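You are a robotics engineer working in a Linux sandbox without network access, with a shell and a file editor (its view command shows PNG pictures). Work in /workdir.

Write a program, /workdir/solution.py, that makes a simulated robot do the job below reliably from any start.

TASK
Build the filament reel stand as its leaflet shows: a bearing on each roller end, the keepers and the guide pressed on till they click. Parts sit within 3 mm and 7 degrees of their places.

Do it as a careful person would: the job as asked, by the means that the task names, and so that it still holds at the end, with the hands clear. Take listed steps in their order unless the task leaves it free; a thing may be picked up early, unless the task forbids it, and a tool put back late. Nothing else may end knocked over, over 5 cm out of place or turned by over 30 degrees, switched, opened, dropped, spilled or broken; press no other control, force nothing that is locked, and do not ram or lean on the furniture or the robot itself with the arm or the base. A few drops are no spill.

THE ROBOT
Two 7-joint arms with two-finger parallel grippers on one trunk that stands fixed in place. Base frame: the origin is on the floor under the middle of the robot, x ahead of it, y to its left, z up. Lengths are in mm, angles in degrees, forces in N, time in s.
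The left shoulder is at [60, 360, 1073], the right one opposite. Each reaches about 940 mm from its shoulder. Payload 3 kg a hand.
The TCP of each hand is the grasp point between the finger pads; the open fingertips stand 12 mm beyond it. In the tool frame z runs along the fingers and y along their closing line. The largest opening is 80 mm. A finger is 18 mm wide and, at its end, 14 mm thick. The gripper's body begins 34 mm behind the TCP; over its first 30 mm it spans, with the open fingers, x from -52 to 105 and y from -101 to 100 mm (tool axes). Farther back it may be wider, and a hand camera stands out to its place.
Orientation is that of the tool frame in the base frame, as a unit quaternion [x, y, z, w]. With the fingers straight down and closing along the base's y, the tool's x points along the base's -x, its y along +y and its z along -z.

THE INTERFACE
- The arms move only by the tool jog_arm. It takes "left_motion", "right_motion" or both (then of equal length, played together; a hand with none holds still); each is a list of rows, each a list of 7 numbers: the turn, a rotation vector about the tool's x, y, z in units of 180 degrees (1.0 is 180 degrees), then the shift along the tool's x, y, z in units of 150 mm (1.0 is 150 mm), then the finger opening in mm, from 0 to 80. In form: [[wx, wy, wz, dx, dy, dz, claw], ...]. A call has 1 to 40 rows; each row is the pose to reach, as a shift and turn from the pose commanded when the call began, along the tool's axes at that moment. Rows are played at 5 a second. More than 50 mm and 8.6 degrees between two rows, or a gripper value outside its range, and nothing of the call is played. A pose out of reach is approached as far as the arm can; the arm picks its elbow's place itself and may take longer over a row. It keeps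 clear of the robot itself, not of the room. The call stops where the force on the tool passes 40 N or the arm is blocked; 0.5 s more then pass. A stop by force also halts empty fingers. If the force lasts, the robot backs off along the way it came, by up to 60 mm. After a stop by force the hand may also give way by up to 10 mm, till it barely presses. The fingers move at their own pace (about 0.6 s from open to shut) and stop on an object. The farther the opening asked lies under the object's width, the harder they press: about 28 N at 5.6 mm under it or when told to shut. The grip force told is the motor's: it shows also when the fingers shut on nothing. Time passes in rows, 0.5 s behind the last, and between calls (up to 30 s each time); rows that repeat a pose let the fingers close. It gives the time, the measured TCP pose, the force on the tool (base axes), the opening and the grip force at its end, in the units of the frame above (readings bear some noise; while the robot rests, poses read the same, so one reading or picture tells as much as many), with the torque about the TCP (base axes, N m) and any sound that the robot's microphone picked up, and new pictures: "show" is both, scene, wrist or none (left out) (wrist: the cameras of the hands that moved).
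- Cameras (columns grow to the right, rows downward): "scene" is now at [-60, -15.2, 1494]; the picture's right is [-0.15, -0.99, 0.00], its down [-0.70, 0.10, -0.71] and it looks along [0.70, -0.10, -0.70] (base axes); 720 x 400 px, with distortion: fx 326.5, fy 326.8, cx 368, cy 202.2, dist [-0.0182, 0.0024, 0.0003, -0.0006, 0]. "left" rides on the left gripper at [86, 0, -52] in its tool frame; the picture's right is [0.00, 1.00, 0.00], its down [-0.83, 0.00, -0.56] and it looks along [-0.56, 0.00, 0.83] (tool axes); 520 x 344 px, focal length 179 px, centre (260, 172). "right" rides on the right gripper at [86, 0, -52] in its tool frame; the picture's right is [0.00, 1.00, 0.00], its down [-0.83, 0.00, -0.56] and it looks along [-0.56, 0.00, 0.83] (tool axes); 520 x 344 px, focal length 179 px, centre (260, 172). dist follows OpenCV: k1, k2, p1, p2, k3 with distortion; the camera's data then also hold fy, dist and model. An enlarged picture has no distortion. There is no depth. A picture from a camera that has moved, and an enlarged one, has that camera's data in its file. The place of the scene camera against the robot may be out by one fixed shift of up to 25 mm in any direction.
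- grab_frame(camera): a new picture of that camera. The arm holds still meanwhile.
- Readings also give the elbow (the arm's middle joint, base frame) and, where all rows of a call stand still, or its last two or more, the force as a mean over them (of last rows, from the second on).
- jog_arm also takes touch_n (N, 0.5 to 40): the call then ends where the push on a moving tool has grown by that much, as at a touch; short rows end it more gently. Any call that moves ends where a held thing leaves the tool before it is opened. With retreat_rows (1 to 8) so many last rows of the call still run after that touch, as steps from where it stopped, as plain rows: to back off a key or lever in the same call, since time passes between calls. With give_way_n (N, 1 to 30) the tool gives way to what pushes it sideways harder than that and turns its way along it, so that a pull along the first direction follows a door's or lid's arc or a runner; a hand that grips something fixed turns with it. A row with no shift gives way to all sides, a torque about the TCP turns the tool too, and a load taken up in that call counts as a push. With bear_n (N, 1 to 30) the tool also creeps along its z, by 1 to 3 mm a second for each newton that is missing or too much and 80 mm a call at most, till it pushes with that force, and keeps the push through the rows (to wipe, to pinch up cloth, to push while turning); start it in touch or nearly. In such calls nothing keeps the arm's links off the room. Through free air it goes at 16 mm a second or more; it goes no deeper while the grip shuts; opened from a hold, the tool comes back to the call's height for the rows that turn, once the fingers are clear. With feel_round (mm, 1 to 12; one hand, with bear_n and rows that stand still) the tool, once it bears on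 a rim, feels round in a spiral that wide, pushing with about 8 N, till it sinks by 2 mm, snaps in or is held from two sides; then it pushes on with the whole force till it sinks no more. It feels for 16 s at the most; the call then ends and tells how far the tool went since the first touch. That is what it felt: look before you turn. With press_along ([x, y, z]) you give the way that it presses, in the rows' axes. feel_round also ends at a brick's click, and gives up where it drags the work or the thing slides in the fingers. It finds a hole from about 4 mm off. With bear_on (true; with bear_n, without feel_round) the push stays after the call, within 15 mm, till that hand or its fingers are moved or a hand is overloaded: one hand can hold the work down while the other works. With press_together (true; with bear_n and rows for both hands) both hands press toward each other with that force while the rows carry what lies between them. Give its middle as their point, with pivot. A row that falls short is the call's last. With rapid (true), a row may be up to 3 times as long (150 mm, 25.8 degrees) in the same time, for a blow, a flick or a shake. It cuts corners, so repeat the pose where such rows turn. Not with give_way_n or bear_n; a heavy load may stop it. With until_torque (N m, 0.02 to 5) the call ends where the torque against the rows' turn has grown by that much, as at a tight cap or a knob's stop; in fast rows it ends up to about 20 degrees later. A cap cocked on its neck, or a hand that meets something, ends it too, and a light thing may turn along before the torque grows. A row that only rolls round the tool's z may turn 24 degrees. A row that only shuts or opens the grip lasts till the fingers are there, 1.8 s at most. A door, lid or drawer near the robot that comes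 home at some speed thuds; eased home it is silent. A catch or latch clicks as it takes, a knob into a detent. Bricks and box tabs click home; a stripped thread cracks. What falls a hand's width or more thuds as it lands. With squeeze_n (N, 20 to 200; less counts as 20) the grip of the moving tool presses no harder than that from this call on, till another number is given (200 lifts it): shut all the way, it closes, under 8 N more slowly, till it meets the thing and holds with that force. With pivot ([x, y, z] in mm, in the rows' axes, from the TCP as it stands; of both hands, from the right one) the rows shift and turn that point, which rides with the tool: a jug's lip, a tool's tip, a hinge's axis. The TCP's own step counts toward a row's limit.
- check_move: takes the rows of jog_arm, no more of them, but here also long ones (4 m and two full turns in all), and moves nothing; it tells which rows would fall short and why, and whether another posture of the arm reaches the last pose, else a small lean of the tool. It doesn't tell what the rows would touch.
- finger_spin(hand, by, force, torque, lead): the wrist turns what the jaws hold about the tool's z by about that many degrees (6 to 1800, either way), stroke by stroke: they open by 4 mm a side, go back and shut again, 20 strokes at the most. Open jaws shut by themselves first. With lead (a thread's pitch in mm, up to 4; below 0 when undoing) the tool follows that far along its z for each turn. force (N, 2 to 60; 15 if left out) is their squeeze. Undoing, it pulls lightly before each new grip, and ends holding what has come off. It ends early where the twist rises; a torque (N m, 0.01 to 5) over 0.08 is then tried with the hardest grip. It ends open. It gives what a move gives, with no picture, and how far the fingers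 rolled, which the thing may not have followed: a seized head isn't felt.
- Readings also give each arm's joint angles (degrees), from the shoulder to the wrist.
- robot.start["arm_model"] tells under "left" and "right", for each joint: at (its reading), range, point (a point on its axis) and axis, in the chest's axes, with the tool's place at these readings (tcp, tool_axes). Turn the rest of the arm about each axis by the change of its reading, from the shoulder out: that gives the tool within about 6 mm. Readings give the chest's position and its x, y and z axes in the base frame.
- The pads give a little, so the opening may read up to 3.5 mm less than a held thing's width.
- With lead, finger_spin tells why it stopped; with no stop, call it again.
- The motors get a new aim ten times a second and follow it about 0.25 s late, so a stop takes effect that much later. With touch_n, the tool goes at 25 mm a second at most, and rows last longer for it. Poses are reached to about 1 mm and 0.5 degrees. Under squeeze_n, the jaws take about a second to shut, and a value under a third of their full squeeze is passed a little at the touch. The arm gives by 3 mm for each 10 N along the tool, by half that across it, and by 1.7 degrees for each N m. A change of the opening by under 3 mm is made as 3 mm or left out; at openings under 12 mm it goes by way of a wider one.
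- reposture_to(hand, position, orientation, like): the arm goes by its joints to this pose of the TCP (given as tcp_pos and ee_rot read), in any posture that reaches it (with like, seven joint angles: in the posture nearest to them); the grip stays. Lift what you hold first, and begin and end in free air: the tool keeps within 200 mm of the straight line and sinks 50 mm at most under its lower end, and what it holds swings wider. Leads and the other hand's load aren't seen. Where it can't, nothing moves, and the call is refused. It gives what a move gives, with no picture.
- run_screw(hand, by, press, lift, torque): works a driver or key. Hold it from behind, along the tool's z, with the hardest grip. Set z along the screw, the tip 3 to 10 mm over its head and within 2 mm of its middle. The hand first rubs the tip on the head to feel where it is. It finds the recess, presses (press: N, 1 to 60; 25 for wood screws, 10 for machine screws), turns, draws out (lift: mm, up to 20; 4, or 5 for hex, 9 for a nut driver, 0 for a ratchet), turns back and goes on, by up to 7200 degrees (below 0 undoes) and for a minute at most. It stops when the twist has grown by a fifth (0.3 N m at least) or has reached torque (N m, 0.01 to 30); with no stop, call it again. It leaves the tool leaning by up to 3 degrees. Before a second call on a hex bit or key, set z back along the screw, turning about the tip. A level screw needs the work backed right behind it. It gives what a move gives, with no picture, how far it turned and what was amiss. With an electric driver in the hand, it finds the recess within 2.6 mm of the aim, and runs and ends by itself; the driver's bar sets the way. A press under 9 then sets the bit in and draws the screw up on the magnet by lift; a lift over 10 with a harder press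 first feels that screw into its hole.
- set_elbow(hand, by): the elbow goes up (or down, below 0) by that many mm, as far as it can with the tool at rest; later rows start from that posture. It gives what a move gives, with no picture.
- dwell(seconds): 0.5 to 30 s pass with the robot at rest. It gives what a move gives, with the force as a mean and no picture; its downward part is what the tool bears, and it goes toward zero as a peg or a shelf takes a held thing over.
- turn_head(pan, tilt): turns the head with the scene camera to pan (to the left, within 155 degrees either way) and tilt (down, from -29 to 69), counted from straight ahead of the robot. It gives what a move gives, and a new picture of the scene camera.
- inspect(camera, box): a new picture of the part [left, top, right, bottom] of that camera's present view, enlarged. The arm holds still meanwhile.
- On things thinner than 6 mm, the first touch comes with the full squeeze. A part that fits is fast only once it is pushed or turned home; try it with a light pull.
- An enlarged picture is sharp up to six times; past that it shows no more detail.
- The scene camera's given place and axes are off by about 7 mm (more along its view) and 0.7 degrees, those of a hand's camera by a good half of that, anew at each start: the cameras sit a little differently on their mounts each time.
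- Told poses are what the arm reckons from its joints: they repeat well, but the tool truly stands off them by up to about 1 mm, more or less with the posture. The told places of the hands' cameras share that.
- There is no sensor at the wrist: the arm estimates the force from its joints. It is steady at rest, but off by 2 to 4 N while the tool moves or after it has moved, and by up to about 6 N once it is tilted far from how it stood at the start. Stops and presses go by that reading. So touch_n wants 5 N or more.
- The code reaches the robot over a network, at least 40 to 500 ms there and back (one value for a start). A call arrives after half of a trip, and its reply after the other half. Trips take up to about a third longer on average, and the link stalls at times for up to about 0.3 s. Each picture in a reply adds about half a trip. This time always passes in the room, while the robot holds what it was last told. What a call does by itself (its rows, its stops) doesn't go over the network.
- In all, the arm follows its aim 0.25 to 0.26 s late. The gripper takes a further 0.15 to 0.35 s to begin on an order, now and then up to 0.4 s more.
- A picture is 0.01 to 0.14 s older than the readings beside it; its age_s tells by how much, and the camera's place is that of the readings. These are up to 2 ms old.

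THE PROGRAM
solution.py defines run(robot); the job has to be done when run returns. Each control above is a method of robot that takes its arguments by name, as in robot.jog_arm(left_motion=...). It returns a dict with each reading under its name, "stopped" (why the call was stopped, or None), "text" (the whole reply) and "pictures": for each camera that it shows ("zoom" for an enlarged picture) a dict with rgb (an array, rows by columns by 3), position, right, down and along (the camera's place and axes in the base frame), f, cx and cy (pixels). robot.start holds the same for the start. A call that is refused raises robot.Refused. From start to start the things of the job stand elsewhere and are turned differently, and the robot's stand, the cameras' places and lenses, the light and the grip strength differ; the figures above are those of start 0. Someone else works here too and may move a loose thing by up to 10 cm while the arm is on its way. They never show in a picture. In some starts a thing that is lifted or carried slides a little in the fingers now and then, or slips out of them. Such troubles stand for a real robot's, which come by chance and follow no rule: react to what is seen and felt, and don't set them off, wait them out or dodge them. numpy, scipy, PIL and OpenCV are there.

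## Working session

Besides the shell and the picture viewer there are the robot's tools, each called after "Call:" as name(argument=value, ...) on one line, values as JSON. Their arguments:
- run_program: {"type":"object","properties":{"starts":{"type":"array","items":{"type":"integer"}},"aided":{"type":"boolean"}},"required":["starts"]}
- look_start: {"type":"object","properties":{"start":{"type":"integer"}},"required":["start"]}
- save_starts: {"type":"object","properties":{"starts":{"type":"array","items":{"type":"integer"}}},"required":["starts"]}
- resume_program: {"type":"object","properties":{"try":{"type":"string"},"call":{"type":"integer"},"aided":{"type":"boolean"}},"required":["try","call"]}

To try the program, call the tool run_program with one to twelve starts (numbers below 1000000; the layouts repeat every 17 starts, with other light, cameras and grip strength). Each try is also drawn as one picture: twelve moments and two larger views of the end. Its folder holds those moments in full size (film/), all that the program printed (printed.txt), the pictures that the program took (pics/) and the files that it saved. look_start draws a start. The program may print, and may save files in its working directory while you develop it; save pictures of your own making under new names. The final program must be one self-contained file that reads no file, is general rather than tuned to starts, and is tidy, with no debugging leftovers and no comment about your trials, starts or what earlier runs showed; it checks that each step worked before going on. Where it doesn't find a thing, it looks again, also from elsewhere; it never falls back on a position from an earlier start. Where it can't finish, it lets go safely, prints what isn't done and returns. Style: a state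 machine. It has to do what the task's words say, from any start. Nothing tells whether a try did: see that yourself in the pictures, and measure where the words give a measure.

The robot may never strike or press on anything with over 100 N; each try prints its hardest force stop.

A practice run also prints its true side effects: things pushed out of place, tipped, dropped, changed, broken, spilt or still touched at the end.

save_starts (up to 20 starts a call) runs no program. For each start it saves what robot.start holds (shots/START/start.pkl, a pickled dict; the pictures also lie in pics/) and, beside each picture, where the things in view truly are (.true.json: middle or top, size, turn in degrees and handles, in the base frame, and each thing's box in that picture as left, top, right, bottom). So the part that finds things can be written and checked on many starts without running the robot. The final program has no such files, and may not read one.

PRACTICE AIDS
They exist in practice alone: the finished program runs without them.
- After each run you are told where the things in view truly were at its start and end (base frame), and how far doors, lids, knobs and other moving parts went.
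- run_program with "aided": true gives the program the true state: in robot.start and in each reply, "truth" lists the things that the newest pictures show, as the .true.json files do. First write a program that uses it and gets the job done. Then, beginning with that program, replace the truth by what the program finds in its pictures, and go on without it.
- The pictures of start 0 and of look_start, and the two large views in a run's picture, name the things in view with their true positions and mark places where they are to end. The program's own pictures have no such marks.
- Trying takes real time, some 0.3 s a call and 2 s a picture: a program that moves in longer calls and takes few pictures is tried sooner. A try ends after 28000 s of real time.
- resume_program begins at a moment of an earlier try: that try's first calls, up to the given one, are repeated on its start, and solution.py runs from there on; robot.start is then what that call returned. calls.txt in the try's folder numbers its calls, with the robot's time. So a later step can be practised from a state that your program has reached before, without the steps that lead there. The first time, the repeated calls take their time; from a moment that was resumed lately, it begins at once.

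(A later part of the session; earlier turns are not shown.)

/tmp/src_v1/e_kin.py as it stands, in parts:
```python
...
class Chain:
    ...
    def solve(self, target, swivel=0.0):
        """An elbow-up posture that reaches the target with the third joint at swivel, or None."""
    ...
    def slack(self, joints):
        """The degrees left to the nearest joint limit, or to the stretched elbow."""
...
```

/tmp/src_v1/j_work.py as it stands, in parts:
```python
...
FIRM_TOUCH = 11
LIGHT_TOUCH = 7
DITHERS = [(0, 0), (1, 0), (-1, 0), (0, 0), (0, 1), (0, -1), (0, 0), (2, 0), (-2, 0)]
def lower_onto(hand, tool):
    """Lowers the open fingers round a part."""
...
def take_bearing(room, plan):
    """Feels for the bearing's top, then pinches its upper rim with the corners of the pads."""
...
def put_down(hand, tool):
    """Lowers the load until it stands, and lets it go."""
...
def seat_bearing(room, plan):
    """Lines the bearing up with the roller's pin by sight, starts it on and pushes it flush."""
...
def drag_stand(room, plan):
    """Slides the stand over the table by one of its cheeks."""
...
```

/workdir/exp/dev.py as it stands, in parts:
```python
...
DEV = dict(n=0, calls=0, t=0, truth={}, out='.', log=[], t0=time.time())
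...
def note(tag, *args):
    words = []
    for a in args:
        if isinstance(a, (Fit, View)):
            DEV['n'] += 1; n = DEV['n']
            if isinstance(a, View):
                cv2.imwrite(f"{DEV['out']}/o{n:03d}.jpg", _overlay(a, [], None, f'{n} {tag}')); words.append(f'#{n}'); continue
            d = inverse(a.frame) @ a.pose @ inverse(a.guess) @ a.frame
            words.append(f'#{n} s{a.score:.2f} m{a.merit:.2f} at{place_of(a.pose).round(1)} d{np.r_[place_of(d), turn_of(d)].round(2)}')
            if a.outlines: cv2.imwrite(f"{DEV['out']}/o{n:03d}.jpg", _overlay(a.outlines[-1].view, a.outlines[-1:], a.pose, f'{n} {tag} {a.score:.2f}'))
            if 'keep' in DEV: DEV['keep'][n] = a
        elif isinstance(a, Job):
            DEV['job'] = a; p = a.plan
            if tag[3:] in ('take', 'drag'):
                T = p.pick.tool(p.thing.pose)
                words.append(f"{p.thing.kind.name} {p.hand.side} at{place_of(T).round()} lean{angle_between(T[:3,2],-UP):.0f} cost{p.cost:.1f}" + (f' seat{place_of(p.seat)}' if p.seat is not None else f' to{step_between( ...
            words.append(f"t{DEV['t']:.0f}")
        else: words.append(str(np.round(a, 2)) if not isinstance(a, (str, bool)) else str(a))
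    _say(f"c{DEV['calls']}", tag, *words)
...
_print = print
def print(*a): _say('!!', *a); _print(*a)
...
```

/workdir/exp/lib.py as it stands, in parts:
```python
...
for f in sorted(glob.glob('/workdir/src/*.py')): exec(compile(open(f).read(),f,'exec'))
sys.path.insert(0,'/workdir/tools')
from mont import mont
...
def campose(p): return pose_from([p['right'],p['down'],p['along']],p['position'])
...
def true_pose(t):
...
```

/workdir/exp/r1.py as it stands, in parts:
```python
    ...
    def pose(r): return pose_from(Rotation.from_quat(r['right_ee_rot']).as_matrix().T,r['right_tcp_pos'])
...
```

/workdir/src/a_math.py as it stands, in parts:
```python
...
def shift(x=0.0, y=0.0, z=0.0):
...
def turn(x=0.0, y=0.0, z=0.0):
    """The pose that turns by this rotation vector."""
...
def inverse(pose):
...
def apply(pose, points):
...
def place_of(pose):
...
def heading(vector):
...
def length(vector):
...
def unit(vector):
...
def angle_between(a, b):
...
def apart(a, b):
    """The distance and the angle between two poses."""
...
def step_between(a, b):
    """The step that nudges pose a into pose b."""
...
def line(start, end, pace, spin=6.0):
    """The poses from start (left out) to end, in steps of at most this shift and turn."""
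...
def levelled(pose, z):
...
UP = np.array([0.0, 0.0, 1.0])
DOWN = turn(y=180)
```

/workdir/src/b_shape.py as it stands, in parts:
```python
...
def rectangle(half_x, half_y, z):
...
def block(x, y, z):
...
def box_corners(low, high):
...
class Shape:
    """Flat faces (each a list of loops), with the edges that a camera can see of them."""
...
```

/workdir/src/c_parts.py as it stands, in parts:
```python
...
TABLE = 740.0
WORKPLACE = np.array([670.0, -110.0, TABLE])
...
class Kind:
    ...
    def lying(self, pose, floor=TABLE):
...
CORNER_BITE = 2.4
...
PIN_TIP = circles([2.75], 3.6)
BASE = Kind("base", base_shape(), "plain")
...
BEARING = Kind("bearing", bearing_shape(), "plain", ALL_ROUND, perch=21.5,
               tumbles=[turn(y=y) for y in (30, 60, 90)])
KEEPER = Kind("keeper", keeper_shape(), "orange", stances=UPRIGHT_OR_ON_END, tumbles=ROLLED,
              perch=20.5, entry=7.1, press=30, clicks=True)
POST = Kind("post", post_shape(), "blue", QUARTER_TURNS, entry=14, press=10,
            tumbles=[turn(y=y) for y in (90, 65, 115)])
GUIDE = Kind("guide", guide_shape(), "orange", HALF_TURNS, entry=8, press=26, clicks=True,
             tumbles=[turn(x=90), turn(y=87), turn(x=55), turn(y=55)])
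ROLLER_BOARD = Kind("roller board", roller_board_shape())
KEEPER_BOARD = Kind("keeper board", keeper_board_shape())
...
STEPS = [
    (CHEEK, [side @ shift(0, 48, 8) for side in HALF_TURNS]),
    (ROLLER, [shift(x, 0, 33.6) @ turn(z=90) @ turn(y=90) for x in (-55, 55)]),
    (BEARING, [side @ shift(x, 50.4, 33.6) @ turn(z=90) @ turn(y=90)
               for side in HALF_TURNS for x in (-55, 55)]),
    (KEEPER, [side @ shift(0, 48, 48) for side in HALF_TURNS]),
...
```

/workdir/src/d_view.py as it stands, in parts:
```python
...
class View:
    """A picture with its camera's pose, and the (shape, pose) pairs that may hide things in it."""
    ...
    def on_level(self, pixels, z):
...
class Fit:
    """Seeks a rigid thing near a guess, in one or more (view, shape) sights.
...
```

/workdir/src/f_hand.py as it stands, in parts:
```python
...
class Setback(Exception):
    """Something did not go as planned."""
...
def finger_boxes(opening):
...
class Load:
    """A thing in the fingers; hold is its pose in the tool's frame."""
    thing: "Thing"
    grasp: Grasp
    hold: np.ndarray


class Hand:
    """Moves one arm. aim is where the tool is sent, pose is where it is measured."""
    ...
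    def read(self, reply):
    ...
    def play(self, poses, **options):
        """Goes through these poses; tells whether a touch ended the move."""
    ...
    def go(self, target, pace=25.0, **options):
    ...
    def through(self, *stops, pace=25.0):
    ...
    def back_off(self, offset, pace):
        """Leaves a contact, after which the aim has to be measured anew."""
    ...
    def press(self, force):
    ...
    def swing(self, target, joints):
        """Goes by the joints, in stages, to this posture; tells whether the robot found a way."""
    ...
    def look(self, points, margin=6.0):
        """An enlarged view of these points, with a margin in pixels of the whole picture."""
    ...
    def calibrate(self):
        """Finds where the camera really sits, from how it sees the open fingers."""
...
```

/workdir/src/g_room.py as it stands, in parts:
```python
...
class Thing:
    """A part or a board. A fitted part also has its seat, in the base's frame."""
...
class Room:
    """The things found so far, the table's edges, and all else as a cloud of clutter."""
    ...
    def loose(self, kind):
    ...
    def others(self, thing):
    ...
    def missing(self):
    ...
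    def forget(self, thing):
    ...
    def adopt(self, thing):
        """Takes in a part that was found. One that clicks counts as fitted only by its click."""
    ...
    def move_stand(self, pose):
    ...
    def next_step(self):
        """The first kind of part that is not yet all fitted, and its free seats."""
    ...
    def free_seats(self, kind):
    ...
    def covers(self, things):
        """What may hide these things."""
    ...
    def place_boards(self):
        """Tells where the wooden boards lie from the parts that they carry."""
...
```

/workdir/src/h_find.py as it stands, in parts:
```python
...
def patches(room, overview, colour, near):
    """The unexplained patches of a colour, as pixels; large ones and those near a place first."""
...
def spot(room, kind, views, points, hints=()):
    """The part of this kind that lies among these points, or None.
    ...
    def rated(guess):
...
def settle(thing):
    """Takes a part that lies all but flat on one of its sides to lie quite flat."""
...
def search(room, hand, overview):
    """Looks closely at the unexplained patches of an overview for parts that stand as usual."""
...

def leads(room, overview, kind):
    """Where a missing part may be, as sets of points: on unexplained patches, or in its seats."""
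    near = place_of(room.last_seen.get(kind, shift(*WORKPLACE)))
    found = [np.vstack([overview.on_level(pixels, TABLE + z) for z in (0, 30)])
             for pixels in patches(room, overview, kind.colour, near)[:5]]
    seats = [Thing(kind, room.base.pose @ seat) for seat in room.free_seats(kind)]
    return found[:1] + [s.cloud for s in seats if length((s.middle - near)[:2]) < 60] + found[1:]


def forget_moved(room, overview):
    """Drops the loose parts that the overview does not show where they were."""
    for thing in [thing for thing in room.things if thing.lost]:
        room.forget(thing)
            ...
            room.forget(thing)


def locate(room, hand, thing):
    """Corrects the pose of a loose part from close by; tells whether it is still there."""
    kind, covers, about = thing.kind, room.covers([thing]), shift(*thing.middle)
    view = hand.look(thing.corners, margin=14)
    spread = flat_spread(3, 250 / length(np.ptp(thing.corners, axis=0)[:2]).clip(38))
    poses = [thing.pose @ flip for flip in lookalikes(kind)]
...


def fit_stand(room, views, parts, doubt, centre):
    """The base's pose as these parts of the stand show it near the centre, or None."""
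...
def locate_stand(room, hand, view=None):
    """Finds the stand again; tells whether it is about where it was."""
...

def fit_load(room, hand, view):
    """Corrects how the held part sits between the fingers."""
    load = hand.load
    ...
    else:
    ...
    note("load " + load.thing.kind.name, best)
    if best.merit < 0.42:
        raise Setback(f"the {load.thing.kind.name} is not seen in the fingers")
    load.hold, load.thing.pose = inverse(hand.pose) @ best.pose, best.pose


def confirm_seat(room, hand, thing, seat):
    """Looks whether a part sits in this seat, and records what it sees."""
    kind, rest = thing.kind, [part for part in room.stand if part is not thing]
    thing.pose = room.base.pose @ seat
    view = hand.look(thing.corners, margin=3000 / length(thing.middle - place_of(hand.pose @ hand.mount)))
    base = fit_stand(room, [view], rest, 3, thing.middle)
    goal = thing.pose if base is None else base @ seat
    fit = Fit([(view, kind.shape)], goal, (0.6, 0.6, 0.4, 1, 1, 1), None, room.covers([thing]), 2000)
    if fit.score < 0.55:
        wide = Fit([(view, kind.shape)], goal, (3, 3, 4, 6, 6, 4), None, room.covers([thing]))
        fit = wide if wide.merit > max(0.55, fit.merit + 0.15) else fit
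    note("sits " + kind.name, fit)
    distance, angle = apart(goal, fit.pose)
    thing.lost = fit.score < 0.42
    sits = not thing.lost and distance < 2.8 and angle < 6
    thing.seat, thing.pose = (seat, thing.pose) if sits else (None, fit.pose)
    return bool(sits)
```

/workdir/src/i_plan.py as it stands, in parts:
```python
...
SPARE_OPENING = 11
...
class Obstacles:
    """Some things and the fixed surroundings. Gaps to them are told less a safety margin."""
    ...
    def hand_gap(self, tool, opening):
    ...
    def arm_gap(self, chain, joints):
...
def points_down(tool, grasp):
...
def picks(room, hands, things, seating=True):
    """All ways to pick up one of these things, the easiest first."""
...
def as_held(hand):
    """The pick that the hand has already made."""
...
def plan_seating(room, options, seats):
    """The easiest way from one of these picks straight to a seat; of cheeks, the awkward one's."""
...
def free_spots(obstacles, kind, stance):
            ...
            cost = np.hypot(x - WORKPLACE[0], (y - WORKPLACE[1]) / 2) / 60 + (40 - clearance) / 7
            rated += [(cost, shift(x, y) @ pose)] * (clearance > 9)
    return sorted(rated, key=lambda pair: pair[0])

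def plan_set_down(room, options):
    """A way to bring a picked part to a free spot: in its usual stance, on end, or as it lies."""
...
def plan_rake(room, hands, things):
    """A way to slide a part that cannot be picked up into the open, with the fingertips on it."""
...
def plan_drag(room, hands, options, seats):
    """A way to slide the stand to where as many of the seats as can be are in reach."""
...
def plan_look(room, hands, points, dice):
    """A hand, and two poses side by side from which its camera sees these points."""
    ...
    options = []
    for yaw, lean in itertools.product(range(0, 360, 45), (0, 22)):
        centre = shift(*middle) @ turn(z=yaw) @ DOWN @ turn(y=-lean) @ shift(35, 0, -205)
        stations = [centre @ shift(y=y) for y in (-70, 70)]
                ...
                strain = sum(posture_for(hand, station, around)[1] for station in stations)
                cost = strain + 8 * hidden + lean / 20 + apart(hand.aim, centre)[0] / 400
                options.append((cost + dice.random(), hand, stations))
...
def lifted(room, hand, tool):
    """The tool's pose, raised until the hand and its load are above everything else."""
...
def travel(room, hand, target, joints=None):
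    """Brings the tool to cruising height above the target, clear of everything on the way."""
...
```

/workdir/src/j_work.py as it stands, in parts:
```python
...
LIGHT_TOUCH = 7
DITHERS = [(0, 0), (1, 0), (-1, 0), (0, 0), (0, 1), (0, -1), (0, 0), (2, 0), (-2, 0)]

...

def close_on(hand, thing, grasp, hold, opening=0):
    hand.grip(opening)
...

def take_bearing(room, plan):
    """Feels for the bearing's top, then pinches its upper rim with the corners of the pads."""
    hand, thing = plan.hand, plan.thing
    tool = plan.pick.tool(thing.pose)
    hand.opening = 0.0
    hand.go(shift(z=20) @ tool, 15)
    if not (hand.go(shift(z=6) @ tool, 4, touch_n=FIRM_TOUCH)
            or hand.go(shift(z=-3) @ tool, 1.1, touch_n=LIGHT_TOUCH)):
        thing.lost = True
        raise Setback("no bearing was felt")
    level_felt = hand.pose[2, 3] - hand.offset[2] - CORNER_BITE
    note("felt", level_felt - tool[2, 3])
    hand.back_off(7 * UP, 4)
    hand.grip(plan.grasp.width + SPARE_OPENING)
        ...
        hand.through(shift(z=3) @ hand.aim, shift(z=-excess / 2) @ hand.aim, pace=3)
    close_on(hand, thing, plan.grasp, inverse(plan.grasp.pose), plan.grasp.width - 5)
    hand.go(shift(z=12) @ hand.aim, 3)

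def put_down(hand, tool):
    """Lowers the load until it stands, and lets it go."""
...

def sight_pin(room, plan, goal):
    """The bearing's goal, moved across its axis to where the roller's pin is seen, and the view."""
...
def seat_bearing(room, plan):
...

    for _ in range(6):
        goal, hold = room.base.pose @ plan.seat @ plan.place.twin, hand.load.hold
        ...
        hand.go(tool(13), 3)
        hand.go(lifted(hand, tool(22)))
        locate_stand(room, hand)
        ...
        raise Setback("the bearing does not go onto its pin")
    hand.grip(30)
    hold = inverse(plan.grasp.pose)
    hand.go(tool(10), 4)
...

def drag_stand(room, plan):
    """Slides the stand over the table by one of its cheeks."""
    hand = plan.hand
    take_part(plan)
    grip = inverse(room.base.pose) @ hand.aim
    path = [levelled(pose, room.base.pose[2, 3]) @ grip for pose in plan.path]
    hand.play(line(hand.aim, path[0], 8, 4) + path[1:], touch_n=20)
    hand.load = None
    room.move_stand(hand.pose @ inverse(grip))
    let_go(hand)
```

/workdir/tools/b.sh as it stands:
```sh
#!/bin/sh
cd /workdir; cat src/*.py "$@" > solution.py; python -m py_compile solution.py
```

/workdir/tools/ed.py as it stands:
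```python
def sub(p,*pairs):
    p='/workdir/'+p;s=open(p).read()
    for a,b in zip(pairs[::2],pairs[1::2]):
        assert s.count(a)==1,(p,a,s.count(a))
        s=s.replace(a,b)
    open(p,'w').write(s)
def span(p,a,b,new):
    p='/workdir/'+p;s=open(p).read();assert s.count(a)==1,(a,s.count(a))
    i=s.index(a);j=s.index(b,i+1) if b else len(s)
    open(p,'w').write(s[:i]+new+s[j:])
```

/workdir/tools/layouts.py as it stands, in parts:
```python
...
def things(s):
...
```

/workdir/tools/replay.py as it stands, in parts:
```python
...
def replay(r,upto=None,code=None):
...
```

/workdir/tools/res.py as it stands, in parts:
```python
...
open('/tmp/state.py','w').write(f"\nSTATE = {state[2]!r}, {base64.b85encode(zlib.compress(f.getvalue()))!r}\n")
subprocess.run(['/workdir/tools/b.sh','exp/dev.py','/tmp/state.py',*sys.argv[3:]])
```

```bash
cd /workdir && cat > /tmp/e2.py <<'EOF'
import sys; sys.path.insert(0,'/workdir/tools')
from ed import *
sub('src/i_plan.py','range(0, 360, 45), (0, 22)):','range(0, 360, 45), (0, 20, -20)):','turn(y=-lean) @ shift(35','turn(y=lean) @ shift(35','+ lean / 20 +','+ abs(lean) / 20 +')
span('src/j_work.py','def close_on(','def take_bearing','''def close_on(hand, thing, grasp, opening=0):
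    def holds():
        least = 0.7 * grasp.width if grasp.on_edges else grasp.width
        return least - 2.3 < hand.width + 1 < grasp.width + 2.3 + 2 * grasp.on_edges

    hand.grip(opening)
    if not holds() or grasp.on_edges:
        hand.play([hand.aim] * 3)
    note("closed", hand.width)
    if not holds():
        raise Setback(f"the fingers did not close well on the {thing.kind.name}")
    hand.load = Load(thing, grasp, inverse(grasp.pose))


def take_part(plan):
    hand = plan.hand
    hand.grip(plan.grasp.width + SPARE_OPENING + 25 * abs(plan.tool[2, 1]) * bool(plan.grasp.tips))
    lower_onto(hand, plan.tool)
    close_on(hand, plan.thing, plan.grasp)


''')
sub('src/j_work.py',
'''    tool = plan.pick.tool(thing.pose)
    hand.opening = 0.0
    hand.go(shift(z=20) @ tool, 15)
    if not (hand.go(shift(z=6) @ tool, 4, touch_n=FIRM_TOUCH)
            or hand.go(shift(z=-3) @ tool, 1.1, touch_n=LIGHT_TOUCH)):
        thing.lost = True
        raise Setback("no bearing was felt")
    level_felt = hand.pose[2, 3] - hand.offset[2] - CORNER_BITE
    note("felt", level_felt - tool[2, 3])
''','''    feel_for(hand, shift(z=CORNER_BITE) @ plan.tool)
    level_felt = hand.pose[2, 3] - hand.offset[2] - CORNER_BITE
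    note("felt", level_felt - plan.tool[2, 3])
''',
'''    locate(room, hand, thing)
    if thing not in room.things:
        raise Setback("the bearing has moved")
    tool = plan.pick.tool(thing.pose)
''','''    if abs(level_felt + hand.offset[2] - plan.tool[2, 3]) > 3.5 or not locate(room, hand, thing):
        raise Setback("the bearing is not where it seemed to be")
    tool = plan.tool
''',
'''close_on(hand, thing, plan.grasp, inverse(plan.grasp.pose), plan.grasp.width - 5)''','close_on(hand, thing, plan.grasp, plan.grasp.width - 5)',
'''def close_on(''','''def feel_for(hand, tool):
    """Lowers the shut fingers until they touch a part, about at this pose."""
    hand.opening = 0.0
    hand.through(shift(z=hand.aim[2, 3] - tool[2, 3]) @ tool, shift(z=18) @ tool, pace=15)
    if not (hand.go(shift(z=4) @ tool, 4, touch_n=FIRM_TOUCH)
            or hand.go(shift(z=-5) @ tool, 1.1, touch_n=LIGHT_TOUCH)):
        raise Setback("no part was felt")


def close_on(''')
span('src/j_work.py','def put_down(','def sight_pin','''def put_down(room, plan):
    """Lowers the load until it stands on its spot, and lets it go."""
    hand, thing = plan.hand, plan.thing

    def tool(up):
        return shift(z=up) @ plan.spot @ plan.place.twin @ inverse(hand.load.hold)

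    hand.go(tool(45), 15)
    fit_load(room, hand, hand.look(thing.corners, margin=14))
    hand.go(tool(20), 10)
    hand.go(tool(5), 4, touch_n=FIRM_TOUCH) or hand.go(tool(-6), 1.3, touch_n=LIGHT_TOUCH)
    note("stood", hand.pose[2, 3] - tool(0)[2, 3])
    let_go(hand, unit(UP - hand.aim[:3, 2]))


def let_go(hand, way_out=UP):
    hand.grip(min(80, hand.width + SPARE_OPENING))
    hand.back_off(45 * way_out, 12)
    hand.grip(80)


def sight_seat(room, plan, far_view):
    """The pose that the held part is to get, as the parts that take it show it from close by."""
    hand, kind = plan.hand, plan.thing.kind
    goal = Thing(kind, room.base.pose @ plan.seat @ plan.place.twin)
    tool = goal.pose @ inverse(hand.load.hold)
    aside = unit(tool[:3, 1] * (1, 1, 0)) * np.sign(tool[:2, 1] @ (room.base.middle - goal.middle)[:2])
    hand.go(shift(*22 * aside * (kind not in (POST, GUIDE)) + (kind.entry + 13) * UP) @ tool, 20)
    view = hand.look(np.vstack([goal.corners, plan.thing.corners]), margin=22)
    check_load(room, hand, view)
    near = cKDTree(goal.cloud)
    takers = [part for part in room.stand if near.query(part.cloud)[0].min() < 4]
    base = fit_stand(room, [far_view, view], takers, 1.5, goal.middle)
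    if base is None:
        base = fit_stand(room, [view], takers, 4, goal.middle)
    if base is None:
        raise Setback(f"the seat of the {kind.name} is not seen")
    return base @ plan.seat


def press_home(hand, kind, outward):
    """Presses the held part down; tells whether it clicked, if it is one that does.

    A keeper whose tab has caught on a bearing comes free when it is eased outward.
    """
    for nudge in (0, 1.5, 1.5) if kind.press else ():
        if nudge:
            eased = shift(z=1.8) @ hand.aim
            hand.through(eased, shift(*nudge * outward) @ eased, pace=1)
        hand.press(kind.press)
        note("pressed", nudge, hand.pose[2, 3], hand.clicked)
        if kind.clicks and not hand.clicked:
            note("no click", hand)
        if hand.clicked or not kind.clicks:
            break
    return hand.clicked or not kind.clicks


def seat_from_above(room, plan, far_view):
    """Lines the held part up by sight, lowers it into its seat and presses it home."""
    hand, kind = plan.hand, plan.thing.kind
    goal = sight_seat(room, plan, far_view)
    outward, hand.clicked = goal[:3, 1] * (kind is KEEPER), False
    for dither in DITHERS:
        tool = shift(*0.4 * outward) @ goal @ plan.place.twin @ inverse(hand.load.hold)
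        tool = shift(*apply(turn(z=heading(tool[:3, 1]) - 90), (*dither, 0))) @ tool
        hand.through(shift(z=kind.entry + 11) @ tool, shift(z=kind.entry + 4) @ tool, pace=10)
        hand.go(shift(z=-2.5) @ tool, 2, touch_n=LIGHT_TOUCH)
        note("touch", hand.pose[2, 3] - tool[2, 3], hand.pose[2, 3])
        is_in = hand.pose[2, 3] - tool[2, 3] < (4.5 if kind.clicks else 3)
        if is_in and press_home(hand, kind, outward):
            return let_go(hand)
        hand.back_off(5 * UP, 3)
    raise Setback(f"the {kind.name} does not go home")


''')
sub('src/j_work.py','DITHERS = [(0, 0), (1, 0), (-1, 0), (0, 0), (0, 1), (0, -1), (0, 0), (2, 0), (-2, 0)]','DITHERS = [(0, 0), (1, 0), (-1, 0), (0, 1), (0, -1), (2, 0), (-2, 0)]',
'''    fit_load(room, hand, view)
    fit = Fit([(view, PIN_TIP)]''','''    check_load(room, hand, view)
    fit = Fit([(view, PIN_TIP)]''',
'''hand.go(lifted(hand, tool(22)))''','hand.go(lifted(room, hand, tool(22)))',
'''    hand.grip(30)
''','''    hand.go(tool(0.8), 1)
    hand.grip(30)
''',
'for _ in range(6):','for _ in range(4):')
span('src/j_work.py','def drag_stand(',None,'''def drag_stand(room, plan):
    """Slides the stand over the table by one of its parts."""
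    hand, grip = plan.hand, plan.thing.seat @ plan.pick.grip
    take_part(plan)
    path = [levelled(pose, (hand.aim @ inverse(grip))[2, 3]) @ grip for pose in plan.path]
    try:
        hand.play(line(hand.aim, path[0], 8, 4) + path[1:], touch_n=20)
    finally:
        hand.load, plan.thing.lost = None, False
        room.move_stand(hand.pose @ inverse(grip))
    let_go(hand)


def rake_part(plan):
    """Bears lightly on a part with the shut fingertips, and slides it along."""
    hand = plan.hand
    feel_for(hand, plan.tool)
    grip = inverse(plan.thing.pose) @ hand.aim
    pull = place_of(plan.path[-1]) - place_of(plan.thing.pose)
    hand.play([hand.aim] * 3 + line(hand.aim, shift(*pull[:2]) @ hand.aim, 5), bear_n=8,
              press_along=(-UP @ hand.aim[:3, :3]).tolist())
    hand.aim, plan.thing.pose = hand.pose, hand.pose @ inverse(grip)
    hand.back_off(40 * UP, 8)
    hand.grip(80)
''')
sub('src/h_find.py','''    """Corrects how the held part sits between the fingers."""''','''    """Corrects how the held part sits between the fingers; tells whether it was seen there."""''',
'''    if best.merit < 0.42:
        raise Setback(f"the {load.thing.kind.name} is not seen in the fingers")
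    load.hold, load.thing.pose = inverse(hand.pose) @ best.pose, best.pose
''','''    if best.merit > 0.42:
        load.hold, load.thing.pose = inverse(hand.pose) @ best.pose, best.pose
    return best.merit > 0.42


def check_load(room, hand, view):
    if not fit_load(room, hand, view):
        raise Setback(f"the {hand.load.thing.kind.name} is not seen in the fingers")
''')
EOF
python /tmp/e2.py
cat > src/k_main.py <<'EOF'


# ---------------------------------------------------------------- the job, as a state machine

PARKS = {"left": shift(450, 470, 1020) @ DOWN, "right": shift(430, -340, 1060) @ DOWN}
LOOKOUTS = [("right", shift(620, -190, 1040) @ DOWN),
            ("left", shift(630, 50, 1000) @ DOWN),
            ("right", shift(700, -330, 980) @ turn(z=90) @ DOWN),
            ("right", shift(690, -150, 990) @ turn(z=170) @ DOWN),
            ("left", shift(680, 120, 980) @ turn(z=-90) @ DOWN)]
MOST_SETBACKS = 20
MOST_PLANS = 70
MOST_DEAD_ENDS = 3


class Job:
    """Each state is a method that returns the next state."""

    def __init__(self, robot):
        self.troubles = Setback, robot.Refused
        self.hands = [Hand(robot, side) for side in ("right", "left")]
        self.room = self.plan = None
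        self.setbacks = self.plans = self.dead_ends = 0
        self.dice = np.random.default_rng(0)

    def run(self):
        state = self.start
        while state:
            try:
                note("== " + state.__name__, self)
                state = state()
            except self.troubles as trouble:
                print("Setback:", trouble)
                self.setbacks += 1
                state = self.recover if self.setbacks < MOST_SETBACKS else self.finish

    def hand(self, side):
        return next(hand for hand in self.hands if hand.side == side)

    def bring(self, hand, target, joints=None):
        """Parks the other hand, and brings this one above the target."""
        for other in self.hands:
            if other is not hand and max(apart(other.aim, PARKS[other.side])) > 5:
                travel(self.room, other, PARKS[other.side])
        travel(self.room, hand, target, joints)
        if not hand.load:
            hand.grip(80)
            if not hand.calibrated:
                hand.calibrate()

    def examine(self, kind, points, hints, known=None):
        """Looks at these points from two sides for a part, which then replaces the known one."""
        room, views = self.room, []
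        hand, stations = plan_look(room, self.hands, points, self.dice)
        for station in stations:
            self.bring(hand, station)
            views.append(hand.look(points, margin=14))
        if known:
            room.forget(known)
        if views and (thing := spot(room, kind, views, points, hints)):
            settle(thing)
            room.adopt(thing)

    def start(self):
        for side, target in (("left", PARKS["left"]), LOOKOUTS[0]):
            hand = self.hand(side)
            if not hand.swing(target, hand.chain.solve(target)):
                hand.go(target)
            hand.calibrate()
        self.room = Room(hand.overview())
        return self.survey

    def survey(self):
        """Looks over the table, from one place after another while a part is missing."""
        room, examined = self.room, []
        for side, target in LOOKOUTS:
            hand = self.hand(side)
            self.bring(hand, target)
            overview = hand.overview()
            if room.stand:
                locate_stand(room, hand)
            forget_moved(room, overview)
            if not self.plans:
                search(room, hand, overview)
            while self.plans and (lead := next_lead(room, overview, examined)):
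                self.examine(*lead)
            if not room.missing():
                break
        return self.choose

    def choose(self):
        """Plans the leaflet's next step, or a move that makes it possible."""
        room, hands = self.room, self.hands
        kind, seats = room.next_step()
        self.plans += 1
        if kind is None or self.plans > MOST_PLANS or self.dead_ends >= MOST_DEAD_ENDS:
            return self.finish
        parts = room.loose(kind) if room.stand else []
        options = picks(room, hands, parts)
        for state, planner in (
                (self.take, lambda: plan_seating(room, options, seats)),
                (self.drag, lambda: options and plan_drag(room, hands, options, seats)),
                (self.take, lambda: plan_set_down(room, picks(room, hands, parts, seating=False))),
                (self.rake, lambda: plan_rake(room, hands, parts))):
            if plan := planner():
                self.plan, self.dead_ends = plan, 0
                return state
        self.dead_ends += 1
        for part in parts:
            part.lost = True
        raise Setback(f"no {kind.name} is found that can be fitted")

    def approach(self):
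        """Goes above the plan's part and looks at it; the state to go on with if it has moved."""
        plan, expected = self.plan, self.plan.thing.pose
        self.bring(plan.hand, plan.tool, plan.pick.joints)
        if not locate(self.room, plan.hand, plan.thing):
            return self.review
        distance, angle = apart(expected, plan.thing.pose)
        return self.choose if distance > 8 or angle > 12 else None

    def take(self):
        room, plan = self.room, self.plan
        if state := self.approach():
            return state
        try:
            take_bearing(room, plan) if plan.grasp.by_corner else take_part(plan)
        except Setback:
            room.failures[plan.grasp] += 1
            plan.thing.lost = True
            raise
        return self.set_down if plan.seat is None else self.fit

    def rake(self):
        if state := self.approach():
            return state
        self.plan.thing.lost = True
        rake_part(self.plan)
        return self.review

    def drag(self):
        plan = self.plan
        self.bring(plan.hand, plan.tool, plan.pick.joints)
        if not locate_stand(self.room, plan.hand):
            return self.survey
        drag_stand(self.room, plan)
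        return self.choose if locate_stand(self.room, plan.hand) else self.survey

    def set_down(self):
        plan = self.plan
        self.bring(plan.hand, plan.spot @ plan.place.grip, plan.place.joints)
        plan.thing.lost = True
        put_down(self.room, plan)
        return self.review

    def review(self):
        """Looks how the plan's part lies now."""
        thing = self.plan.thing
        around = np.vstack([thing.cloud + offset for offset in rectangle(12, 12, 0)])
        self.examine(thing.kind, around, [thing.pose], known=thing)
        return self.survey if thing.kind in self.room.missing() else self.choose

    def fit(self):
        room, plan = self.room, self.plan
        hand, thing, goal = plan.hand, plan.thing, room.base.pose @ plan.seat
        hand.load.tries += 1
        approach = goal @ shift(z=22) if thing.kind is BEARING else goal
        self.bring(hand, approach @ plan.place.grip, plan.place.joints)
        view = hand.look(np.vstack([thing.corners, room.base.corners]), margin=12)
        check_load(room, hand, view)
        if not locate_stand(room, hand, view):
            raise Setback("the stand is not where it was")
        if thing.kind is BEARING:
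            seat_bearing(room, plan)
        else:
            seat_from_above(room, plan, view)
        if not confirm_seat(room, hand, thing, plan.seat):
            raise Setback(f"the {thing.kind.name} does not sit in its place")
        return self.choose

    def recover(self):
        """Gets the hands clear. A held part is tried again or set down; else all is surveyed."""
        room = self.room
        for hand in self.hands if room else []:
            if not hand.load and lifted(room, hand, hand.aim)[2, 3] > hand.aim[2, 3] + 3:
                let_go(hand)
            hand.back_off(place_of(lifted(room, hand, hand.aim)) - place_of(hand.aim), 10)
            if hand.load:
                held, seats = [as_held(hand)], room.free_seats(hand.load.thing.kind)
                if hand.load.grasp.seats and hand.load.tries < 3:
                    if plan := plan_seating(room, held, seats):
                        self.plan = plan
                        return self.fit
                self.plan = plan_set_down(room, held)
                return self.set_down if self.plan else self.finish
        return self.survey if room else self.start

    def finish(self):
        """Sets down what a hand still holds, takes the hands away, and tells what is left."""
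        room = self.room
        for hand in self.hands if room else []:
            try:
                if hand.load and (plan := plan_set_down(room, [as_held(hand)])):
                    travel(room, hand, plan.spot @ plan.place.grip, plan.place.joints)
                    put_down(room, plan)
                elif not hand.load and hand.opening < 50:
                    let_go(hand)
                travel(room, hand, PARKS[hand.side])
            except self.troubles as trouble:
                print("Could not park:", trouble)
        fitted = collections.Counter(part.kind for part in (room.stand if room else []))
        left = [f"{len(seats) - fitted[kind]} x {kind.name}" for kind, seats in STEPS
                if fitted[kind] < len(seats)]
        print("Not done, still to be fitted: " + ", ".join(left) if left else "The stand is built.")


def run(robot):
    Job(robot).run()
EOF
cat > /tmp/e3.py <<'EOF'
import sys; sys.path.insert(0,'/workdir/tools')
from ed import *
sub('src/f_hand.py','''    hold: np.ndarray

''','''    hold: np.ndarray
    tries: int = 0

''')
span('src/h_find.py','def leads(','def forget_moved','''def next_lead(room, overview, examined):
    """A missing kind, points not yet examined where it may be, and poses to try there; or None."""
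    for kind in room.missing():
        last = room.last_seen.get(kind, shift(*WORKPLACE))
        seats = [room.base.pose @ seat for seat in room.free_seats(kind)]
        leads = [np.vstack([overview.on_level(pixels, TABLE + z) for z in (0, 30)])
                 for pixels in patches(room, overview, kind.colour, place_of(last))[:7]]
        leads[1:1] = [Thing(kind, seat).cloud for seat in seats if length((seat - last)[:2, 3]) < 60]
        for points in leads:
            middle, area = points.mean(0), cKDTree(points[:, :2])
            if all(other is not kind or length(place - middle) > 12 for other, place in examined):
                examined.append((kind, middle))
                return kind, points, [pose for pose in [last, *seats]
                                      if area.query(Thing(kind, pose).middle[:2])[0] < 25]
    return None


''')
span('src/h_find.py','def confirm_seat(',None,'''def confirm_seat(room, hand, thing, seat):
    """Looks whether a part that was let go sits in its seat. One that has clicked does."""
    kind, thing.pose = thing.kind, room.base.pose @ seat
    eye = place_of(hand.pose @ hand.mount)
    view = hand.look(thing.corners, margin=3000 / length(thing.middle - eye))
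    base = fit_stand(room, [view], room.stand, 3, thing.middle)
    goal, sights = thing.pose if base is None else base @ seat, [(view, kind.shape)]
    fit = Fit(sights, goal, (0.6, 0.6, 0.4, 1, 1, 1), None, room.covers([thing]), 2000)
    if fit.score < 0.55:
        wide = Fit(sights, goal, (3, 3, 4, 6, 6, 4), None, room.covers([thing]))
        fit = wide if wide.merit > max(0.55, fit.merit + 0.15) else fit
    note("sits " + kind.name, fit)
    distance, angle = apart(goal, fit.pose)
    thing.lost = not (kind.clicks or fit.score > 0.42 and distance < 2.8 and angle < 6)
    thing.seat = None if thing.lost else seat
    return not thing.lost
''')
sub('exp/dev.py',"if tag[3:] in ('take', 'drag'):","if tag[3:] in ('take', 'drag', 'rake'):","T = p.pick.tool(p.thing.pose)","T = p.tool",
"        elif isinstance(a, Job):","""        elif isinstance(a, Hand):
            if a.load:
                for x in ((-55, 55) if a.load.thing.kind is KEEPER else (0,)):
                    note(tag + ' view', a.look(apply(a.load.thing.pose, box_corners((x - 14, -8, -14), (x + 14, 12, 8)))))
        elif isinstance(a, Job):""")
EOF
python /tmp/e3.py; tools/b.sh exp/dev.py
cat > exp/p1.py <<'EOF'
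exec(open('/workdir/exp/lib.py').read())
class R: pass
def setup(s):
    r=R();r.start=pickle.load(open(f'/workdir/shots/{s}/start.pkl','rb'))
    hands=[Hand(r,'right'),Hand(r,'left')]
    p=r.start['pictures']['right'];h=hands[0]
    g=Shape([f for lo,hi in [*finger_boxes(81)+[(-4,-4,-4),(4,4,4)],((-24,-103,-50),(24,103,-33))] for f in block(*zip(lo,hi))])
    room=Room(View(p,campose(p),[(g,h.pose)]))
    room.things=[Thing(*true_pose(t)) for t in layout_things(s) if true_pose(t)[0] and 'board' not in t['name']];room.place_boards()
    room.base.seat=turn()
    return room,hands
def step(room,hands):
    kind,seats=room.next_step();parts=room.loose(kind)
    opts=picks(room,hands,parts)
    tag=lambda plan:f'{plan.hand.side[0].upper()}{angle_between(plan.tool[:3,2],-UP):.0f}/{plan.cost:.0f}'
    if plan:=plan_seating(room,opts,seats):
        out=f' {kind.name[:2]}'+tag(plan)
        plan.thing.seat=plan.seat;room.move_stand(room.base.pose);return out
    if opts and (plan:=plan_drag(room,hands,opts,seats)):
        out=f' DRAG{step_between(room.base.pose,plan.path[-1])[[0,1,5]].round().astype(int)}';room.move_stand(plan.path[-1]);return out
    al=picks(room,hands,parts,False)
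    if plan:=plan_set_down(room,al):
        out=f' SET{tag(plan)}'
        plan.thing.pose=plan.spot
        if kind is KEEPER and plan.spot[2,2]>.9: plan.thing.pose=KEEPER.lying(plan.spot@turn(x=30))
        return out+f'{plan.thing.middle.round().astype(int)}'
    if plan:=plan_rake(room,hands,parts):
        out=f' RAKE{tag(plan)}{step_between(plan.thing.pose,plan.path[-1])[:2].round().astype(int)}';plan.thing.pose=plan.path[-1];return out
    return f' STUCK {kind.name} {len(opts)} {len(al)}'
if __name__=='__main__':
  for s in map(int,sys.argv[1:]):
    room,hands=setup(s)
    out=f'{s} ({room.back.min():.0f}):';t0=time.time()
    for it in range(25):
        if not room.next_step()[0]: break
        out+=step(room,hands)
        if 'STUCK' in out: break
    print(out,f'{time.time()-t0:.0f}s',flush=True)
EOF
(python exp/p1.py 0 1 2 3 4 5 6 7 8 > /tmp/a.txt 2>&1 &  python exp/p1.py 9 10 11 12 13 14 15 16 > /tmp/b.txt 2>&1; wait); cat /tmp/a.txt /tmp/b.txt
```

```text
0 (992): chR10/1 chR0/0 roL0/0 roL20/2 beR55/4 beL55/5 DRAG[12 -6 68] beL55/3 beL55/5 keR0/0 keR0/0 poR10/1 guR0/1 10s
1 (892): chR17/3 chR0/0 roL0/0 roL20/2 beL55/3 beR55/4 DRAG[-28 -16 -94] beR55/4 beR50/5 keR0/0 keR0/1 poR0/0 guR0/0 9s
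2 (982): chR20/6 chR0/0 roL10/1 roL20/2 beR55/4 beL60/5 beL60/6 DRAG[-17 -11 -58] beR55/4 keR0/0 keR0/1 poR0/0 guR0/0 9s
3 (802): chR22/6 chR0/0 roL0/0 roR20/4 beR55/4 beR55/5 DRAG[  10   15 -126] beR55/4 beR50/5 keR0/0 keR0/0 poR10/2 guR0/2 9s
4 (917): chR26/7 chR0/0 roL0/0 roL10/1 beL55/3 beL55/4 beR55/9 DRAG[ -2 -12 -64] beR50/5 keR0/0 keR0/1 poR0/0 guR30/3 9s
5 (967): chR17/4 chR0/0 roL10/2 DRAG[-27  60  76] roL20/4 beR55/4 beR55/4 beL55/6 DRAG[  0 -18  30] beL55/5 keR0/0 keR0/1 poR10/2 guR0/2 13s
6 (957): chR10/3 chR0/0 roL0/0 DRAG[ 3 -9 12] roL20/5 beR55/3 beL60/4 DRAG[-22 -18 -15] beR55/4 beL55/5 keR0/0 keR0/0 poR10/2 guR0/0 13s
Traceback (most recent call last):
  File "/workdir/exp/p1.py", line 36, in <module>
    out+=step(room,hands)
         ~~~~^^^^^^^^^^^^
  File "/workdir/exp/p1.py", line 27, in step
    if plan:=plan_rake(room,hands,parts):
             ~~~~~~~~~^^^^^^^^^^^^^^^^^^
  File "/workdir/src/i_plan.py", line 232, in plan_rake
    pulls += [(cost, pull)] * (distance > 16 and clearance > 0)
             ~~~~~~~~~~~~~~~^~~~~~~~~~~~~~~~~~~~~~~~~~~~~~~~~~~
TypeError: can't multiply sequence by non-int of type 'numpy.bool'
9 (992): chR0/0 chR0/0 roL0/1 roL10/1 beR60/5 DRAG[ 49  -3 -76] beL55/3 beR55/4 beR50/5 keR0/0 keR0/0 poL0/0 guR0/0 10s
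10 (997): chR20/4 chR0/0 roL0/0 roL10/1 beL55/3 beR55/4 beL60/4 DRAG[ 13  30 -27] beR60/5 keR0/0 keR0/0 poR0/0 guR20/2 10s
11 (917): chR17/4 chR0/0 roL0/1 roL20/3 beR55/3 beL55/4 beL60/4 DRAG[-23  14  -2] beR55/4 keR0/0 keR0/0 poR0/1 guR0/0 9s
12 (882): chR20/4 chR0/0 roL0/0 DRAG[-42  12  84] roL20/3 beR55/3 beL60/7 DRAG[-22  18   0] beL55/4 DRAG[-22  36   0] beR55/6 keR0/0 keR0/1 poR0/0 guR0/0 15s
13 (887): chR26/6 chR0/0 roL0/0 DRAG[-31  -6  14] roL20/3 beL55/4 beR60/6 beR60/7 DRAG[-22 -36   0] beL55/6 keR0/0 keR0/1 poR0/0 guR30/3 12s
Traceback (most recent call last):
  File "/workdir/exp/p1.py", line 36, in <module>
    out+=step(room,hands)
         ~~~~^^^^^^^^^^^^
  File "/workdir/exp/p1.py", line 27, in step
    if plan:=plan_rake(room,hands,parts):
             ~~~~~~~~~^^^^^^^^^^^^^^^^^^
  File "/workdir/src/i_plan.py", line 232, in plan_rake
    pulls += [(cost, pull)] * (distance > 16 and clearance > 0)
             ~~~~~~~~~~~~~~~^~~~~~~~~~~~~~~~~~~~~~~~~~~~~~~~~~~
TypeError: can't multiply sequence by non-int of type 'numpy.bool'
```

```bash
cd /workdir && cat > /tmp/e.py <<'EOF'
import sys; sys.path.insert(0,'/workdir/tools')
from ed import *
sub('src/i_plan.py','''                pulls += [(cost, pull)] * (distance > 16 and clearance > 0)
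''','''                if distance > 16 and clearance > 0:
                    pulls.append((cost, pull))
''','''            rated += [(cost, shift(x, y) @ pose)] * (clearance > 9)
''','''            if clearance > 9:
                rated.append((cost, shift(x, y) @ pose))
''')
EOF
python /tmp/e.py; cat > /tmp/t.py <<'EOF'
__name__='x'
exec(open('/workdir/exp/p1.py').read().replace("exec(open('/workdir/exp/lib.py').read())","__name__='__main__';exec(open('/workdir/exp/lib.py').read());__name__='x'"))
for s,kind in ((7,GUIDE),(14,POST)):
    room,hands=setup(s)
    print(s,room.right,room.front,[(t.kind.name,t.middle[:2].round(),round(heading(t.pose[:3,0]))) for t in room.things if t.kind in (POST,GUIDE,KEEPER_BOARD,BASE)])
    room.things=[t for t in room.things if t.kind in (POST,GUIDE,BASE,KEEPER_BOARD,ROLLER_BOARD)]
    th=room.loose(kind)[0];ob=Obstacles(room,room.others(th))
    print('back',np.interp(th.middle[1],room.MAP[0,:,1],room.back))
    rows=[]
    for g in kind.grasps:
      for tw in kind.twins:
        T=th.pose@tw@g.pose
        if points_down(T,g):
            gap=ob.hand_gap(T,g.width+11)
            for h in hands:
              best=max([(h.chain.slack(j:=h.chain.solve(T,sw)), -99 if j is None else ob.arm_gap(h.chain,j),sw) for sw in (0,-25,25,-50,50)],key=lambda r:min(r[0],r[1]+5))
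              rows.append((min(gap,best[0]-5,best[1]),gap,*best,h.side,g.seats,T[:3,2].round(2),round(heading(T[:3,1]))))
    for r in sorted(rows,key=lambda r:-r[0]-50*(r[3]>-99))[:6]: print(np.round(r[:5],1),*r[5:])
EOF
python /tmp/t.py
```

```text
7 -475.0 440.0 [('base', array([677., -79.]), -50), ('post', array([ 874., -391.]), -108), ('guide', array([ 782., -493.]), 72), ('keeper board', array([ 675., -351.]), 175)]
back 1029.2
[-39.1 -39.1  25.  -13.7 -50. ] right False [ 0.02 -0.5  -0.87] 2
[-43.6 -43.6  31.9  19.4 -25. ] right False [ 0.03 -0.77 -0.64] -178
[-44.8 -44.8  20.8 -14.8 -50. ] right True [-0.15 -0.48 -0.87] -18
[-45.9 -45.9   6.4  38.9 -50. ] right True [-0.24 -0.73 -0.64] 162
[-47.2 -47.2  40.7  -9.  -25. ] right False [ 0.35 -0.68 -0.64] -153
[-48.8 -48.8  25.8 -32.6 -50. ] right False [ 0.01 -0.34 -0.94] 2
14 -530.0 525.0 [('base', array([ 680., -113.]), 107), ('post', array([902., -99.]), 133), ('guide', array([ 804., -246.]), -119), ('keeper board', array([ 801., -384.]), 149)]
back 898.6
[ -1.   -1.    8.4  20.2 -25. ] right False [ 0.69  0.64 -0.34] -47
[ -1.   -1.    8.9  16.2 -50. ] right True [ 0.63  0.59 -0.5 ] -47
[ -2.1  -1.9   2.9  16.  -50. ] right True [ 0.63  0.59 -0.5 ] -47
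[-2.7 -1.   2.3 14.6 25. ] right False [ 0.71  0.3  -0.64] -67
[-3.2 -3.2  6.5 59.9 25. ] right True [ 0.47  0.44 -0.77] 133
[-3.5 -3.5  3.8 23.8 25. ] right True [ 0.56  0.52 -0.64] -47
```

```bash
cd /workdir && python - <<'EOF'
import sys; sys.path.insert(0,'tools')
from layouts import things
print(sorted({t['name'] for s in range(17) for t in things(s)}))
EOF
cat > exp/y1.py <<'EOF'

def go_on(job):
    job.start(); job.survey()
    r = job.room
    pickle.dump(dict(front=r.front, right=r.right, back=r.back, clutter=r.clutter, wood=r.wood, things=[(t.kind.name, t.pose) for t in r.things]), open('room.pkl', 'wb'))
    _print(r.front, r.right, r.back.min(), [k.name for k in r.missing()], len(r.things), DEV['calls'])
EOF
tools/b.sh exp/dev.py exp/y1.py; ls runs/025_start35 | grep -v jpg
```

```text
['bearing keeper', 'black-sealed bearing', 'filament guide', 'guide post', 'keeper board', 'red-sealed bearing', 'reel roller', 'reel stand base', 'roller parts board', 'side cheek', 'sun gear']
calls.txt
film
film.png
log.txt
pics
printed.txt
solution.py
tape.pkl
```

```bash
cd /workdir && cat tools/replay.py && cat > /tmp/t.py <<'EOF'
import sys,pickle; sys.path.insert(0,'/workdir/tools')
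from replay import replay
out={}
for run in '025_start35 025_start36 022_start20 025_start38 020_start22 025_start40 025_start41 021_start8 016_start9 025_start44 025_start45 022_start29 025_start47 025_start48 022_start32 025_start50'.split():
    try:
        G=replay(run,9);r=G['DEV']['job'].room;L=int(run.split('start')[1])%17
        out[L]=dict(front=r.front, right=r.right, back=r.back, clutter=r.clutter)
        print(L,r.front,r.right,r.back.min().round(),r.back.shape,end=' | ')
    except Exception as e: print(run,repr(e))
pickle.dump(out,open('/workdir/exp/rooms.pkl','wb'))
EOF
python /tmp/t.py
```

```text
import pickle,glob,cv2,os,sys
def folder(r): return sorted(glob.glob('/workdir/runs/'+r+'*'))[0]
class Stop(BaseException): pass
class Fake:
    class Refused(Exception): pass
    def __init__(s,tape,upto): s.start=tape[0];s.tape=tape;s.i=0;s.upto=upto or len(tape)-1
    def __getattr__(s,name):
        def call(**kw):
            s.i+=1
            if s.i>s.upto: raise Stop
            n,k,r=s.tape[s.i]
            if n!=name: print('diverged at',s.i,n,name);raise Stop
            if isinstance(r,str): raise s.Refused(r)
            return dict(r,pictures={k:dict(p,rgb=cv2.imdecode(p['rgb'],1)) for k,p in r['pictures'].items()})
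        return call
def replay(r,upto=None,code=None):
    d=folder(r);G={'__name__':'__main__'}
    exec(compile(open(code or d+'/solution.py').read(),code or d+'/solution.py','exec'),G)
    os.makedirs('/tmp/rp',exist_ok=True);G['DEV'].update(keep={},out='/tmp/rp');G['_print']=lambda *a:0
    F=G['Fit'];init=F.__init__
    def wrapped(s,sights,guess,spread,frame=None,covers=(),*a,**k): s.dev=sights[-1][1],covers;s.sights=list(sights);init(s,sights,guess,spread,frame,covers,*a,**k)
    F.__init__=wrapped
    taped=G['Taped'](Fake(pickle.load(open(d+'/tape.pkl','rb')),upto))
    try: G.get('go_on',G['Job'].run)(G['restore'](taped) if G.get('STATE') else G['Job'](taped))
    except Stop: pass
    return G
1 520.0 -525.0 892.0 (256,) | 2 520.0 -525.0 982.0 (256,) | 3 520.0 -625.0 952.0 (256,) | 4 520.0 -525.0 927.0 (256,) | 020_start22 KeyError('DEV')
6 520.0 -520.0 957.0 (256,) | 7 520.0 -525.0 957.0 (256,) | 8 520.0 -525.0 917.0 (256,) | 016_start9 KeyError('DEV')
10 520.0 -525.0 987.0 (256,) | 11 520.0 -525.0 927.0 (256,) | 12 520.0 -520.0 877.0 (256,) | 13 520.0 -525.0 892.0 (256,) | 14 520.0 -525.0 967.0 (256,) | 15 520.0 -520.0 942.0 (256,) | 16 520.0 -525.0 897.0 (256,) | 
```

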